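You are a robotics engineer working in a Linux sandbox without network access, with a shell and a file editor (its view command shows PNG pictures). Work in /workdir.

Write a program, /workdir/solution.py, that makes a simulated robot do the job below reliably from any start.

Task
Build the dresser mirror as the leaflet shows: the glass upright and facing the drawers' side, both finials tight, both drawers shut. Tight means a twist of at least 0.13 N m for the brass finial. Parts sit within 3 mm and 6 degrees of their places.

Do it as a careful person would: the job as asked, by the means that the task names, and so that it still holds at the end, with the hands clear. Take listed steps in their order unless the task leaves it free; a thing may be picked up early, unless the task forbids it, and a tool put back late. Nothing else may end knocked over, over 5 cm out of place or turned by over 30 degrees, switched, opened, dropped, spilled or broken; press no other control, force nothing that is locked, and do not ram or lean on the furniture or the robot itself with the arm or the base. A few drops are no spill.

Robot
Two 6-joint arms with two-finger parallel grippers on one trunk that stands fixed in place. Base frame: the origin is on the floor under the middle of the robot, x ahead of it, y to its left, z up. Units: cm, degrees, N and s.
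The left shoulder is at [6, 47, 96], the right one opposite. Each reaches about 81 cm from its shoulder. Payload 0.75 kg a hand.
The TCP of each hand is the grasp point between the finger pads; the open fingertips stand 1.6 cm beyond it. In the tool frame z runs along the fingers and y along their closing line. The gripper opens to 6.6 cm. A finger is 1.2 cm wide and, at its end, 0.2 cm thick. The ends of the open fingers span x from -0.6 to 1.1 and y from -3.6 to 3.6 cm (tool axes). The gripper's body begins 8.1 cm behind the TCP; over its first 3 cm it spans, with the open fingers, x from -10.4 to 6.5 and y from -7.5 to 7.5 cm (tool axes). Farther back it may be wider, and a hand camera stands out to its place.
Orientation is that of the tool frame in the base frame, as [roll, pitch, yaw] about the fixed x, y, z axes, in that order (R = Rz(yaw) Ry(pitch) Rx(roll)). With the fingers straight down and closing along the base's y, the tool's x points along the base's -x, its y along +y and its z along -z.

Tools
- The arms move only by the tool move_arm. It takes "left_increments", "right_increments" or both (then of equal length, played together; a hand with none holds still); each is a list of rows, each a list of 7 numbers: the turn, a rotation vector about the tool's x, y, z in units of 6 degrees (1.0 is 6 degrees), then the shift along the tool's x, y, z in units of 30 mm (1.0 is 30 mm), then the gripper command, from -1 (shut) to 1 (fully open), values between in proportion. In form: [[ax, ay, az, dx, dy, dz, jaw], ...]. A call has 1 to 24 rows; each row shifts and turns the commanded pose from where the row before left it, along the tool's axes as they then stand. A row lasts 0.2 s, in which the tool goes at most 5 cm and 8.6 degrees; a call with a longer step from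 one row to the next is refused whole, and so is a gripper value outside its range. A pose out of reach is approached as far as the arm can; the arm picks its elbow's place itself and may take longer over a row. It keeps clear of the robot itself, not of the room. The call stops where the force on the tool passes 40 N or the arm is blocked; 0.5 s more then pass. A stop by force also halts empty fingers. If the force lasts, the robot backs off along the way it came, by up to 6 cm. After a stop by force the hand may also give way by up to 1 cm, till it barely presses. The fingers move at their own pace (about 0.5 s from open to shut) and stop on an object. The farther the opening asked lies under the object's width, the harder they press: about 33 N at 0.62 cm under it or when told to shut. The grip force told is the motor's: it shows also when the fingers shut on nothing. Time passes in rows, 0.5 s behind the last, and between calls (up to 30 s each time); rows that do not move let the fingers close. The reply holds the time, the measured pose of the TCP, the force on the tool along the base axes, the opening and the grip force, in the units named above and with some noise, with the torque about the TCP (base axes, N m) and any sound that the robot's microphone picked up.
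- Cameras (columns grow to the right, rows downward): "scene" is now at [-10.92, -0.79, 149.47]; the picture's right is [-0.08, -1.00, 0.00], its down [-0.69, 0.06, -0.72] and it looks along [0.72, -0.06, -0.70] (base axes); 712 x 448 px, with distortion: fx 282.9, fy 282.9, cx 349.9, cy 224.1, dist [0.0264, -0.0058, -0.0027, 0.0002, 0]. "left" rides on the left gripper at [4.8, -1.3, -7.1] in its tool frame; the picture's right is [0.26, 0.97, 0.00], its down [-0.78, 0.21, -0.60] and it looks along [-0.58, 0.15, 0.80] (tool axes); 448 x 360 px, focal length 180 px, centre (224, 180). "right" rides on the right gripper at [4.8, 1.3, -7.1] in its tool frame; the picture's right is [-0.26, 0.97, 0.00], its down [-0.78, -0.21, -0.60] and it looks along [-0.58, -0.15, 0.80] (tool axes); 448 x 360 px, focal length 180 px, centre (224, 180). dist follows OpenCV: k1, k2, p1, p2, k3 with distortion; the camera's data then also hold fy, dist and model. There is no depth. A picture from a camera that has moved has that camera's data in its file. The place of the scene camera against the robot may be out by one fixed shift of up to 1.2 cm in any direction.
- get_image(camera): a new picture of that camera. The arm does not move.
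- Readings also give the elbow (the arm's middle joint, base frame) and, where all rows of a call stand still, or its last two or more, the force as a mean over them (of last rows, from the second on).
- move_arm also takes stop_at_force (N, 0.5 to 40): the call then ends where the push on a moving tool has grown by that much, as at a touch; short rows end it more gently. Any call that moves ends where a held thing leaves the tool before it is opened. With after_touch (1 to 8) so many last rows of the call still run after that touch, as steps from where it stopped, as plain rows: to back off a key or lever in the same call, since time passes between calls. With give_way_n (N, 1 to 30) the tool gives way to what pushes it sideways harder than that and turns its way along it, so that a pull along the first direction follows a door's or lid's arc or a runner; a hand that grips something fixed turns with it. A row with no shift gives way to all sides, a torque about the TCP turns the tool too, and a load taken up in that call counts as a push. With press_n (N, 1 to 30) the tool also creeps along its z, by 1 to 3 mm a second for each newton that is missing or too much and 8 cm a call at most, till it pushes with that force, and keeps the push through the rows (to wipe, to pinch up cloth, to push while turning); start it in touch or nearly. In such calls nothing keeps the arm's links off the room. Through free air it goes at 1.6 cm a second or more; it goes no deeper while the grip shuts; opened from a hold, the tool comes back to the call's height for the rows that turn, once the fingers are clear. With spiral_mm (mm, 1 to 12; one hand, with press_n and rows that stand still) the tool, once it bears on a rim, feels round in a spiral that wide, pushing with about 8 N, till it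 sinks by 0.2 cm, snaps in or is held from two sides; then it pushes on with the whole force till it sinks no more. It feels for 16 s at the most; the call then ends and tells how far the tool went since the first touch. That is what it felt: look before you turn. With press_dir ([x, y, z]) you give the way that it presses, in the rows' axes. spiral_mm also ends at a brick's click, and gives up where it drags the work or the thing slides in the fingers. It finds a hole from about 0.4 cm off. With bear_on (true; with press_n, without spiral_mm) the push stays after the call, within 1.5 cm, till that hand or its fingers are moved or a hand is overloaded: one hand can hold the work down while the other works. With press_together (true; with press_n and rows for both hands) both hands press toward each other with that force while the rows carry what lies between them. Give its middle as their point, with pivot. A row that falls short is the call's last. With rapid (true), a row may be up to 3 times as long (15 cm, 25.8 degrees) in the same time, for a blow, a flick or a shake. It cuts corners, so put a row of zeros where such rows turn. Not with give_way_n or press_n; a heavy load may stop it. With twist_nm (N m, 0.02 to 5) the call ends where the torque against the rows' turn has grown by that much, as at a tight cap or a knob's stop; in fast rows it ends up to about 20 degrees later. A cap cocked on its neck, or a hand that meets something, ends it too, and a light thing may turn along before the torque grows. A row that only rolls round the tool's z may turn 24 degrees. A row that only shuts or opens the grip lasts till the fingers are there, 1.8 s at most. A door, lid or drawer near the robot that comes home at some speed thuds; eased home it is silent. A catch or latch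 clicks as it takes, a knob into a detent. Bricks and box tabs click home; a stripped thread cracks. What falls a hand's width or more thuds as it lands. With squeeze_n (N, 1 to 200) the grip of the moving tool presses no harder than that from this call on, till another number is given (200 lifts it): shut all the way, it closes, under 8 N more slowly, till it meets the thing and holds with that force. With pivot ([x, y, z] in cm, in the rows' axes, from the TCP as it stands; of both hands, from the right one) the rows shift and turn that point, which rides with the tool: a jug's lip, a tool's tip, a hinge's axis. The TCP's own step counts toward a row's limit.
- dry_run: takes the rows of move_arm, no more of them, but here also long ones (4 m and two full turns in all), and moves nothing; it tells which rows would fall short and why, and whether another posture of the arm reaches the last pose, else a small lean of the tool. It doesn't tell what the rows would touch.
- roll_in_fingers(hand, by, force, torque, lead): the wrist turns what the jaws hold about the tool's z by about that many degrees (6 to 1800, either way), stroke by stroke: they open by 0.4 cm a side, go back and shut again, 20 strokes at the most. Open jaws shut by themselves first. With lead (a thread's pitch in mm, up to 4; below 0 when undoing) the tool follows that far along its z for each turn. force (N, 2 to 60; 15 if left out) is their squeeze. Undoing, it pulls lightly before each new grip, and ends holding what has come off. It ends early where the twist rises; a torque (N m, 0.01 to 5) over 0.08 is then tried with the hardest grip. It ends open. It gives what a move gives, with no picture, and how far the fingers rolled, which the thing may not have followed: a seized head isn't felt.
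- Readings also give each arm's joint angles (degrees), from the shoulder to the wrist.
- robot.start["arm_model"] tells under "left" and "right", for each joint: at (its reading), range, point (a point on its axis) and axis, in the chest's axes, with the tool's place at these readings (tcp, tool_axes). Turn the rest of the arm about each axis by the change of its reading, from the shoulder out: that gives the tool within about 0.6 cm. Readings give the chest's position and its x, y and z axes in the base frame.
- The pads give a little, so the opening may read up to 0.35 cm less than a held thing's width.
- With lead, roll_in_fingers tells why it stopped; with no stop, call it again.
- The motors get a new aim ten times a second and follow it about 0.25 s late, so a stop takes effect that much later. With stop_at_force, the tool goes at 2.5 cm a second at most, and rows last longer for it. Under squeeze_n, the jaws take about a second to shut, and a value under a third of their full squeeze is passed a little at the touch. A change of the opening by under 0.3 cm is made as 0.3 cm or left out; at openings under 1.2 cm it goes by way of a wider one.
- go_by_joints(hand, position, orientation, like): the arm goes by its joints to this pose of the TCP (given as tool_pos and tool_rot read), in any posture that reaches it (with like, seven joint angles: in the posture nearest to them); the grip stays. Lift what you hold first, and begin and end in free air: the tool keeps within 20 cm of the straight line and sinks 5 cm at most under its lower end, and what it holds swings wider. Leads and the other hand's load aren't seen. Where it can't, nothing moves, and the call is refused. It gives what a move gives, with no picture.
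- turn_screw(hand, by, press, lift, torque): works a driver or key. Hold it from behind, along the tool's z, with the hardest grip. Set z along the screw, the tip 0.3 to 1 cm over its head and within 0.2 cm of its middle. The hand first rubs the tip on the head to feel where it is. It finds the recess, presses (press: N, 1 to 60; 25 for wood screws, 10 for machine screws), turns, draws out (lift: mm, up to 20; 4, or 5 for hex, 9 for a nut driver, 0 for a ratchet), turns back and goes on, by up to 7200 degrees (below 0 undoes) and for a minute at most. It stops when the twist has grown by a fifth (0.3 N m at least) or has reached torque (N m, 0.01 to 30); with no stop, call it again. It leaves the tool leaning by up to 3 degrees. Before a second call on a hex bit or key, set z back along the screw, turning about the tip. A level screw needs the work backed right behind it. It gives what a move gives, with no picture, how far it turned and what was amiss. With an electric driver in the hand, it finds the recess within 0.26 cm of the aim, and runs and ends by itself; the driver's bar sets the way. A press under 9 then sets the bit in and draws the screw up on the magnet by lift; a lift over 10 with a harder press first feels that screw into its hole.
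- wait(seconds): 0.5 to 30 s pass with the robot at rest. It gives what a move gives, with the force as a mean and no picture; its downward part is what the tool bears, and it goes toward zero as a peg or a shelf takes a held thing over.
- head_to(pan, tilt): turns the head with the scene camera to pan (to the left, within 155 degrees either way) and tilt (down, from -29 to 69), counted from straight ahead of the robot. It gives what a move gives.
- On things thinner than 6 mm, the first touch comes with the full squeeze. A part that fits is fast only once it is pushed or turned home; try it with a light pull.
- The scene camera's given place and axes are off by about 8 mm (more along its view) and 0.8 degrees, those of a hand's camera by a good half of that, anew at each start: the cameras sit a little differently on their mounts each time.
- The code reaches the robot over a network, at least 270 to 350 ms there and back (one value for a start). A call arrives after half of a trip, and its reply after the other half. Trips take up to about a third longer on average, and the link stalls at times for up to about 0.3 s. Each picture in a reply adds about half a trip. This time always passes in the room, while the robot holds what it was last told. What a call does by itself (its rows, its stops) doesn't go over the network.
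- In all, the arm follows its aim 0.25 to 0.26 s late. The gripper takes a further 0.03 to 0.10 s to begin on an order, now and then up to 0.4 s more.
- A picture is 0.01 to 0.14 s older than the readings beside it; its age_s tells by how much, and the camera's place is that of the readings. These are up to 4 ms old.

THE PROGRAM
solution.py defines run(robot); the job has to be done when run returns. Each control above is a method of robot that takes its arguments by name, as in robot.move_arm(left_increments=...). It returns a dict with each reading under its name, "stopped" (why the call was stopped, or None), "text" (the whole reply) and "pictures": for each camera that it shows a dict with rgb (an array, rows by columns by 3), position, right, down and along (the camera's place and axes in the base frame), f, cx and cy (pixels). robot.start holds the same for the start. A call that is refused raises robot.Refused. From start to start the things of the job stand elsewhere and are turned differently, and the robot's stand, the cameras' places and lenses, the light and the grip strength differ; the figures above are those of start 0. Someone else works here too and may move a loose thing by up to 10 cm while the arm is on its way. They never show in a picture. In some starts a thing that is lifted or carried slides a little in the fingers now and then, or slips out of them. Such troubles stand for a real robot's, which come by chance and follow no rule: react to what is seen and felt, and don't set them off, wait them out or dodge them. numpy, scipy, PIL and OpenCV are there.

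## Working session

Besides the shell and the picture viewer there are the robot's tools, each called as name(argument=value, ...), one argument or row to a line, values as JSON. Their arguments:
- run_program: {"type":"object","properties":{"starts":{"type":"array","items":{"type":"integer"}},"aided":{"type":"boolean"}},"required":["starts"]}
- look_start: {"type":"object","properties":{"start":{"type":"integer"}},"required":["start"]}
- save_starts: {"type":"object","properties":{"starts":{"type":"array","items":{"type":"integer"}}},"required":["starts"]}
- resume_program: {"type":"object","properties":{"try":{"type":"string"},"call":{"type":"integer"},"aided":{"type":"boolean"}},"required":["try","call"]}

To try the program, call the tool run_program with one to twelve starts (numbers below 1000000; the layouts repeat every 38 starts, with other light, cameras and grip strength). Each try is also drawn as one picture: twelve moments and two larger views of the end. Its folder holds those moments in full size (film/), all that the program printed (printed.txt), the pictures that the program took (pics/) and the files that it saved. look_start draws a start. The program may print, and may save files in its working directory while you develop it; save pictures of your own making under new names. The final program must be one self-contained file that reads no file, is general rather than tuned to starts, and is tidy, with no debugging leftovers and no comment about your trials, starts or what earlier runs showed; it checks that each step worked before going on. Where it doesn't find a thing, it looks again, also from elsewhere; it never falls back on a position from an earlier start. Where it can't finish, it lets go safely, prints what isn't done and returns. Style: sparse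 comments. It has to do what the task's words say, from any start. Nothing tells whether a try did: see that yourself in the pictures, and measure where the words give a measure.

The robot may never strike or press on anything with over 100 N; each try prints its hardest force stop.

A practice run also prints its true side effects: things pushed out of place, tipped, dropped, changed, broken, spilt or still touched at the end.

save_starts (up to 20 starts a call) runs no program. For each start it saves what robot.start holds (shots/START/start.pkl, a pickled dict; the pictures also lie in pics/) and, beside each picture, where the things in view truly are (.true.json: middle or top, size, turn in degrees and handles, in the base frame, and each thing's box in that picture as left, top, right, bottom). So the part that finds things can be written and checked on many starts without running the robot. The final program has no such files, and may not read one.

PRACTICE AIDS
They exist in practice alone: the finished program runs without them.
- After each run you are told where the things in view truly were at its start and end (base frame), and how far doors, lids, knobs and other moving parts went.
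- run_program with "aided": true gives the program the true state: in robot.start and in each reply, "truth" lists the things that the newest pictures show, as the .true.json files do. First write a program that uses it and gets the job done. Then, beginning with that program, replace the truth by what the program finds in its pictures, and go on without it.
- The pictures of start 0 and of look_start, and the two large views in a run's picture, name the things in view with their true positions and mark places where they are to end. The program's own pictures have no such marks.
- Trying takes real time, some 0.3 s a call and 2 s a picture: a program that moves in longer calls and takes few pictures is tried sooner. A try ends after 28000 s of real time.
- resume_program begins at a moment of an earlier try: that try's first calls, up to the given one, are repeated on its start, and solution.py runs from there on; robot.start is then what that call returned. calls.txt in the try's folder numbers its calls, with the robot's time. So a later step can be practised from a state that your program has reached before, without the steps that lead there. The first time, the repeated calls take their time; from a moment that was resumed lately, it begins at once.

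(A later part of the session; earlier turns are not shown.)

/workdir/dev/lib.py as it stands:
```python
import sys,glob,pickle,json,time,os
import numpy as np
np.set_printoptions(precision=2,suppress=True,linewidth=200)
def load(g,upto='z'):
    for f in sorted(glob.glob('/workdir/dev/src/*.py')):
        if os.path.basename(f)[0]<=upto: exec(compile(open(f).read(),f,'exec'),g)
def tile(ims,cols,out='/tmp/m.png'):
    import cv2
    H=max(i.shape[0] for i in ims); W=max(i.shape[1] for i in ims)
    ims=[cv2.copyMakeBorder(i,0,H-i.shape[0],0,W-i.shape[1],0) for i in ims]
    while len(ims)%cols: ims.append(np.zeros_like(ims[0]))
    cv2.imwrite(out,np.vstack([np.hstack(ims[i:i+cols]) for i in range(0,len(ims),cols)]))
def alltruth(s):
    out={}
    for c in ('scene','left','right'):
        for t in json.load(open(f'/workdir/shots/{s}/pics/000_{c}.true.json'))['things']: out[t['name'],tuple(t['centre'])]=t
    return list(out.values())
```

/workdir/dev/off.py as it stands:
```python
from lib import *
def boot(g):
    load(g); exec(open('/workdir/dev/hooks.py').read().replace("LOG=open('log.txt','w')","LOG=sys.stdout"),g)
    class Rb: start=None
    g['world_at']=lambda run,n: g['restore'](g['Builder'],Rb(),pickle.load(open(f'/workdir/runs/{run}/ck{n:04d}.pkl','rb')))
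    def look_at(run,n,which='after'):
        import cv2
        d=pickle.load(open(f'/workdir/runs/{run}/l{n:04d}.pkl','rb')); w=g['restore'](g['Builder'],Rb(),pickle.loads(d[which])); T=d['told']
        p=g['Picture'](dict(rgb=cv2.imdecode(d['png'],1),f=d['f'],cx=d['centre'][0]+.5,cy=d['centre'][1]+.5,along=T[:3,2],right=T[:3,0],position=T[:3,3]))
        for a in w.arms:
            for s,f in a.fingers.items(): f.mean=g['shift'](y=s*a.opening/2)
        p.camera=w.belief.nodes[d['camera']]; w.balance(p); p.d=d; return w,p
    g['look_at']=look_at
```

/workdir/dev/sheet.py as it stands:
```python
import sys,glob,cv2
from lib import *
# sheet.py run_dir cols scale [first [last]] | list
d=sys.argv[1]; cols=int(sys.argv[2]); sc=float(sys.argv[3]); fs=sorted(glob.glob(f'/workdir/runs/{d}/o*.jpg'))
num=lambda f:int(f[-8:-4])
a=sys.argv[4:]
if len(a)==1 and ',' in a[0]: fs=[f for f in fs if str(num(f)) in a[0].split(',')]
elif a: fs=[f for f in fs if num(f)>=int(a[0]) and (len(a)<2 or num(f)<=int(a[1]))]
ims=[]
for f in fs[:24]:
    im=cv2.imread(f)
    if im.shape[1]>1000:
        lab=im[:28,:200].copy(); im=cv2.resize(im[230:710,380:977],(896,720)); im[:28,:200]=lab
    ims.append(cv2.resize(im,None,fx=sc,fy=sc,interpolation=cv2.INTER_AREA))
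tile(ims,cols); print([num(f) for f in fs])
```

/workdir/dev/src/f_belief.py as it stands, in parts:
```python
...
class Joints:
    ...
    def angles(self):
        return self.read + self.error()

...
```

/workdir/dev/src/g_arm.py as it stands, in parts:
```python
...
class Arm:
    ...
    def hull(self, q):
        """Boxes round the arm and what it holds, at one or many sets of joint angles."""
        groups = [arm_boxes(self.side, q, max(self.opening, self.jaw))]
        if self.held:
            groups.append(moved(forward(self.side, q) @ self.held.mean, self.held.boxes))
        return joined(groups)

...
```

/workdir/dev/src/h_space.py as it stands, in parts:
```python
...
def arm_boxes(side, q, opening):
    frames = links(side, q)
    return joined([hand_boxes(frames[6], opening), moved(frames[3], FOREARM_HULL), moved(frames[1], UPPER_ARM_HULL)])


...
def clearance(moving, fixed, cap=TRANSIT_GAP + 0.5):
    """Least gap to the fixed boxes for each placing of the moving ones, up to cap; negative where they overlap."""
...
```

```bash
cd /workdir/runs/014_start13; grep -v " find " log.txt | awk -F'[][]' '$2>=96 && $2<=131' | cut -c1-220 | sed 's/joints allow a turn[^]]*]//' | grep -v "^ \|^Trace"; cd /workdir/dev; cat > /tmp/a3.py <<'E'
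from off import *; boot(globals())
for n in (128,130,131):
  try:
    w=world_at('014_start13',n) if n==131 else look_at('014_start13',n)[0]
  except Exception as e: print(n,e); continue
  P=w.belief.P; print(n,np.isfinite(P).all(),np.abs(P).max(),np.linalg.eigvalsh(P).min() if np.isfinite(P).all() else '',[np.abs(x.mean[:3,:3].T@x.mean[:3,:3]-np.eye(3)).max() for x in w.parts])
E
PYTHONPATH=. python3 /tmp/a3.py
```

```text
[96]   jaw l 4.4 -> 4.41 0.0 F [-3.2  5.7 -0.7]
[97]   mv l 6 at [38.3  4.3 87.9] miss [ 0.03  0.03 -0.05  0.06  0.12  0.06] F [-0.5 -0.7 -4.1] w 4.41
[98] look left upr:0.45/61 boa:0.98/143 pli:1.00/242 upr:0.92/98 rai:1.00/47 dra:0.98/81 fin:0.91/53 fin:0.91/44  pli err[-0.4 -0.1  0.2] t0
[98] plan upright right 92 cost 1.4 take 1.4 direct
[99]   mv l 17 at [ 32.1  49.3 108.7] miss [ 0.16  0.05  0.08  0.19 -0.34 -0.36] F [6.8 0.1 3.1] w 4.41
[100]   mv r 20 at [37.9  2.9 87.7] miss [-0.25  0.07 -0.09  0.22  0.21  0.11] F [ -7.5 -10.9   0.2] w 4.44
[101] look right boa:0.84/95 pli:1.00/268 upr:0.87/108 fin:0.72/22 fin:0.93/57  pli err[-0.4 -0.1  0.2] t0
[102]   mv r 4 at [38.1  3.4 85.2] miss [-0.11 -0.14 -0.2  -0.35 -0.02  0.1 ] F [ -8.1 -12.3   0.6] w 4.44
[103] look right boa:0.91/50 pli:1.00/243 upr:0.84/111 fin:0.99/21  pli err[-0.4 -0.1  0.2] t0
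[104]   mv r 5 at [38.2  4.2 83. ] miss [-0.05  0.03  0.03 -0.2   0.04  0.07] F [ -7.9 -10.1   1.8] w 4.44
[105]   jaw r 0.0 -> 1.93 23.8 F [-2.  -3.1  1.9]
[106]   mv r 5 at [38.1  4.3 86.7] miss [-0.06 -0.06 -0.28 -0.13  0.09  0.15] F [-0.5 -1.3 -5.4] w 1.93
[107] look right boa:0.74/53 pli:1.00/184 upr:0.90/110  upr err[-0.3 -0.1  0.2] t90 pli err[-0.3 -0.1  0.2] t0
[109]   mv r 31 at [40.4  7.6 93. ] miss [-0.11  0.04 -0.38 -0.53  0.35  0.25] F [ 7.6  7.8 -5.7] w 1.93
[110] look right boa:1.00/63 upr:0.97/145 dra:0.87/77  upr err[-0.3  0.1  0.2] t0 pli err[-0.3 -0.1  0.3] t0
[112]   mv l 24 at [35.5 11.5 85.9] miss [-0.18 -0.12  0.07 -0.46  0.31  0.23] F [-3.8  4.8  2.4] w 6.61
[113] look left upr:0.45/13 boa:0.79/292 pli:0.92/331 mir:0.85/80 upr:1.00/219 rai:0.80/39 dra:0.90/60 dra:0.86/150  upr err[-0.3  0.   0.2] t0 pli err[-0.4 -0.   0.3] t0
[114]   mv r 5 at [40.5  7.4 90.7] miss [-0.03 -0.11 -0.1  -0.19 -0.14  0.08] F [-8.5 -8.3  3.9] w 1.93
[115] look right boa:0.92/92 upr:0.96/147 dra:0.80/101  upr err[-0.3  0.   0.3] t0 pli err[-0.4 -0.   0.3] t0
[116] look left upr:0.48/14 boa:0.80/277 pli:0.89/304 mir:0.97/88 upr:0.99/255 rai:0.87/38 dra:0.91/58 dra:0.92/150  upr err[-0.3 -0.   0.3] t0 pli err[-0.4 -0.   0.3] t0
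[116]   lined [[0.14, 0.02, -0.06]]
[117]   mv r 2 at [40.5  7.4 90.8] miss [ 0.01 -0.08 -0.02 -0.03 -0.4  -0.33] F [-2.7 -3.7  3.1] w 1.93
[118] look right boa:0.92/87 upr:0.97/146 dra:0.73/99  upr err[-0.3  0.   0.3] t0 pli err[-0.4 -0.   0.3] t0
[119] look left boa:0.80/274 pli:0.86/306 mir:0.94/93 upr:0.97/254 upr:0.53/15 rai:0.82/39 dra:0.84/58 dra:0.85/154  upr err[-0.3 -0.   0.3] t0 pli err[-0.4 -0.   0.3] t0
[119]   lined [[0.11, 0.1, -0.04]]
[120]   mv r 2 at [40.4  7.4 90.6] miss [-0.07 -0.12 -0.2  -0.38 -0.33 -0.06] F [-8.1 -6.8  2.2] w 1.93
[120]   lined [[0.19, -0.02, -0.21]]
[121]   mv r 2 at [40.5  7.5 90.7] miss [ 0.01 -0.05 -0.1  -0.06  0.26 -0.02] F [-8.6 -7.2  2.1] w 1.93
[121]   lined [[0.06, -0.04, -0.1]]
[121] CHECKPOINT lined
[122] move_arm {'press_n': 18, 'press_dir': [0.9623435557053271, 0.03397383465287451, 0.26970476330870957]} -> None | right 
[123] look left boa:0.79/266 pli:0.88/296 mir:0.96/81 upr:0.97/249 upr:0.61/15 rai:0.78/36 dra:0.90/62 dra:0.82/150  upr err[-0.2 -0.   0.2] t1 pli err[-0.4  0.   0.3] t0
[124] look right boa:0.92/105 upr:0.95/147 dra:0.77/102  upr err[-0.3  0.   0.3] t1 pli err[-0.4  0.   0.3] t0
[124]   misfit [[-0.02, 0.13, 1.48]]
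[125] move_arm {'press_n': 26, 'press_dir': [0.961840253939358, 0.035011794197190645, 0.2713623042520182]} -> None | right 
[126] look left boa:0.81/267 pli:0.86/290 mir:0.95/44 upr:0.95/218 upr:0.50/13 rai:0.69/39 dra:0.84/61 dra:0.88/146  upr err[-0.2 -0.   0.2] t1 pli err[-0.4  0.   0.3] t0
[127] look right boa:0.88/104 pli:0.58/24 upr:0.95/165 dra:0.70/106  upr err[-0.2  0.   0.4] t1 pli err[-0.4  0.   0.3] t0
[127]   misfit [[-0.06, 0.12, 0.21]]
[128]   jaw r 4.4 -> 4.44 0.2 F [-1.8 -2.5  2.6]
[129]   mv r 7 at [40.7  2.7 89.7] miss [-0.08  0.1  -0.05  0.37 -0.35 -0.15] F [ 7.6  7.3 -4.7] w 4.44
[130] look right boa:0.96/104 pli:0.90/41 upr:0.99/216 dra:0.71/180  pli err[-0.3 -0.   0.3] t0
[131] Traceback (most recent call last):
[131] CHECKPOINT end
[131] cpu 60.454832745Traceback (most recent call last):
  File "/tmp/a3.py", line 1, in <module>
    from off import *; boot(globals())
                       ~~~~^^^^^^^^^^^
  File "/workdir/dev/off.py", line 3, in boot
    load(g); exec(open('/workdir/dev/hooks.py').read().replace("LOG=open('log.txt','w')","LOG=sys.stdout"),g)
    ~~~~^^^
  File "/workdir/dev/lib.py", line 6, in load
    if os.path.basename(f)[0]<=upto: exec(compile(open(f).read(),f,'exec'),g)
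                                     ~~~~^^^^^^^^^^^^^^^^^^^^^^^^^^^^^^^^^^^^
  File "/workdir/dev/src/a_geometry.py", line 10, in <module>
    import cv2
ModuleNotFoundError: No module named 'cv2'
```

```bash
cd /workdir/runs/014_start0; grep -v " find \| look " log.txt | awk -F'[][]' '$2>=11 && $2<=145' | grep -v "  mv" | cut -c1-200 | sed 's/joints allow a turn[^]]*]//' | grep -v "^ \|^Trace"
```

```text
[11] CHECKPOINT step
[11] slide [-3.54  1.99  0.   -1.93] [  5.5 -11.5   0.    0. ] ['finial', 'finial'] [('left', np.int64(41), 23), ('right', np.int64(28), 8)]
[11] plan finial right 11 cost 5.9 take 0.7 spot [ 50.62 -46.49  75.21]
[18]   jaw r 0.0 -> 2.28 33.2 F [3.8 3.3 5.7]
[25]   jaw r 4.6 -> 4.58 0.1 F [-3.9 -0.5  2.9]
[27] plan finial left 23 cost 6.4 take 1.8 spot [53.84 35.13 74.86]
[34]   jaw l 0.0 -> 2.25 32.9 F [-4.1  5.8  4.1]
[42]   jaw l 3.5 -> 3.45 0.0 F [-8.7 -1.6  3.9]
[44] plan drawer right 0 cost 5.3 take 0.7 spot [ 45.72 -37.84  74.05]
[52]   jaw r 0.0 -> 0.28 32.7 F [-3.9 -2.6  2.9]
[59]   jaw r 2.2 -> 2.19 0.0 F [-2.2 -0.9 -0.7]
[61] slide [-3.47  1.94  0.   -1.93] [  6.  -11.5   0.    0. ] [] [('left', np.int64(41), 23), ('right', np.int64(28), 8)]
[68]   jaw l 0.0 -> 1.63 33.7 F [-6.8  6.7  6.9]
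[75]   jaw l 2.78 -> 2.76 0.3 F [-8.1 19.   1. ]
[78] slide [ 3.44 -6.95  0.   -0.51] [  6.  -11.5   0.    0. ] [] [('right', np.int64(28), 10)]
[86]   jaw r 0.0 -> 1.63 33.8 F [-0.7 -1.6  5.7]
[91]   jaw r 2.78 -> 2.76 0.1 F [10.1  8.5 -2.4]
[94] slide [  5.87 -10.91   0.    -0.07] [  6.  -11.5   0.    0. ] [] [('left', np.int64(0), 2)]
[103]   jaw l 0.0 -> 1.63 33.1 F [ 4.7 -3.9 10.1]
[106]   jaw l 2.78 -> 2.74 0.0 F [ 8.6 -6.2 -3.2]
[109] plan upright left 93 cost 6.8 take 0.7 spot [41.23  8.98 81.76]
[115]   jaw l 0.0 -> 1.89 33.4 F [ 0.4 -0.2  3.8]
[124]   jaw l 4.4 -> 4.39 0.0 F [ 1.4 -2.8  3.4]
[126] plan upright right 92 cost 1.4 take 1.4 direct
[133]   jaw r 0.0 -> 1.91 33.3 F [ -6.5 -12.1   1. ]
[144]   lined [[-0.04, -0.18, -0.14]]
```

```bash
cd /workdir/dev; sed -i '1s/.*/import sys; sys.path.insert(0,"\/workdir\/dev")\nfrom off import *; boot(globals())/' /tmp/a3.py; python3 /tmp/a3.py; grep "find upright\|plan upright" ../runs/014_start13/log.txt | cut -c1-200; python3 sheet.py 014_start13 3 0.5 10,14,15,16,34,49,98,116,130
```

```text
128 [Errno 2] No such file or directory: '/workdir/runs/014_start13/l0128.pkl'
130 True 0.19750893602586964 3.0461189251963577e-10 [np.float64(4.440892098500626e-16), np.float64(1.3322676295501878e-15), np.float64(6.217248937900877e-15), np.float64(1.2212453270876722e-15), np.float64(1.2212453270876722e-15), np.float64(2.220446049250313e-15), np.float64(1.4432899320127035e-15), np.float64(1.3322676295501878e-15), np.float64(1.3198696891414204e-16)]
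131 True 0.19750893602586964 3.0461189251963577e-10 [np.float64(4.440892098500626e-16), np.float64(1.3322676295501878e-15), np.float64(6.217248937900877e-15), np.float64(1.2212453270876722e-15), np.float64(1.2212453270876722e-15), np.float64(2.220446049250313e-15), np.float64(1.4432899320127035e-15), np.float64(1.3322676295501878e-15), np.float64(1.3198696891414204e-16)]
[11] find upright True [(133, 0.89), (64, 0.54)] [47.   19.66 76.8 ]  upr err[-0.5  0.2  0. ] t90 0.3s
[11] find upright True [(169, 0.75), (158, 0.66), (156, 0.66)] [ 53.74 -27.66  75.87]  upr err[  6.2 -47.2  -0.9] t90 4.8s
[81] plan upright left 94 cost 6.7 take 0.7 spot [38.62 11.79 81.93]
[98] plan upright right 92 cost 1.4 take 1.4 direct
[10, 14, 15, 16, 34, 49, 98, 116, 130]
```

View /tmp/m.png

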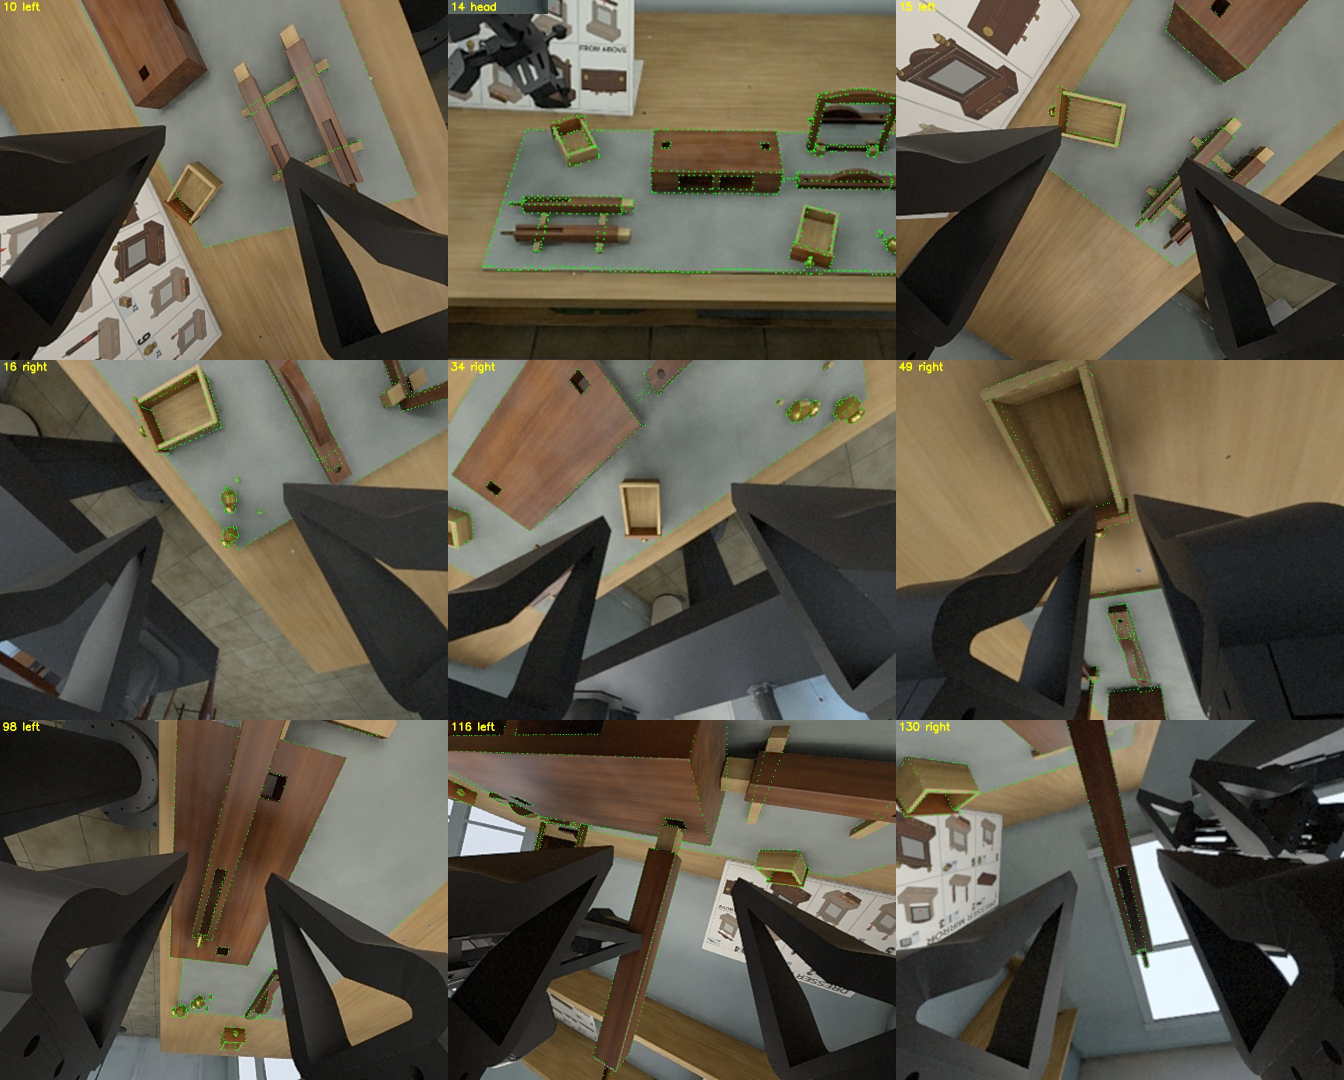

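```bash
cd /workdir/dev; cat > /tmp/a3.py <<'E'
import sys; sys.path.insert(0,"/workdir/dev")
from off import *; boot(globals())
for n in (137,144,159,164,174,177,184,191,192):
  try: w=look_at('014_start1',n)[0]
  except Exception as e: continue
  a=w.arms[0]; A,h=arm_boxes(1,a.angles(),1.9); up=[p for p in w.parts if p.fitted][0]
  print(n,np.degrees(a.angles()).round(0),'vs upright',[round(float(clearance((A[i:i+1],h[i:i+1]),up.hull(),9)),1) for i in range(12,len(h))],'vs other arm',clearance((A,h),w.arms[1].hull(w.arms[1].angles()),9).round(1))
E
python3 /tmp/a3.py; grep -h "leant" ../runs/014_*/log.txt | sed 's/.*\(the [a-z]* [a-z]* leant[^N]*N\).*/\1/' | sort | uniq -c; ls ../runs/014_start1/film | head -20
```

```text
137 [ 50.  42.  60.  39.  48. -61.] vs upright [5.7, 3.2, 9.0, 4.6, 2.5, 9.0] vs other arm 6.2
144 [ 50.  42.  60.  39.  47. -61.] vs upright [6.1, 3.3, 9.0, 4.7, 2.5, 9.0] vs other arm 6.0
159 [ 49.  43.  60.  44.  46. -68.] vs upright [5.6, 3.5, 9.0, 3.6, 1.2, 9.0] vs other arm 6.5
174 [ 49.  43.  63.  49.  43. -74.] vs upright [5.7, 3.7, 7.9, 2.5, 0.6, 9.0] vs other arm 6.8
177 [ 49.  44.  63.  50.  43. -75.] vs upright [5.8, 3.9, 7.8, 2.4, 0.5, 9.0] vs other arm 6.8
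184 [ 48.  43.  69.  65.  40. -91.] vs upright [5.2, 3.7, 5.7, -0.2, -1.5, 9.0] vs other arm 7.5
191 [  47.   43.   71.   75.   42. -106.] vs upright [4.6, 3.4, 4.5, -1.4, -2.3, 9.0] vs other arm 8.2
192 [  47.   43.   71.   75.   42. -106.] vs upright [4.7, 3.5, 4.6, -1.4, -2.3, 9.0] vs other arm 8.1
      1 the left wrist leant on something, up to 34 N
      1 the left wrist leant on something, up to 41 N
00_0s.png
01_19s.png
02_45s.png
03_74s.png
04_93s.png
05_117s.png
06_144s.png
07_181s.png
08_212s.png
09_273s.png
10_341s.png
11_418s.png
```

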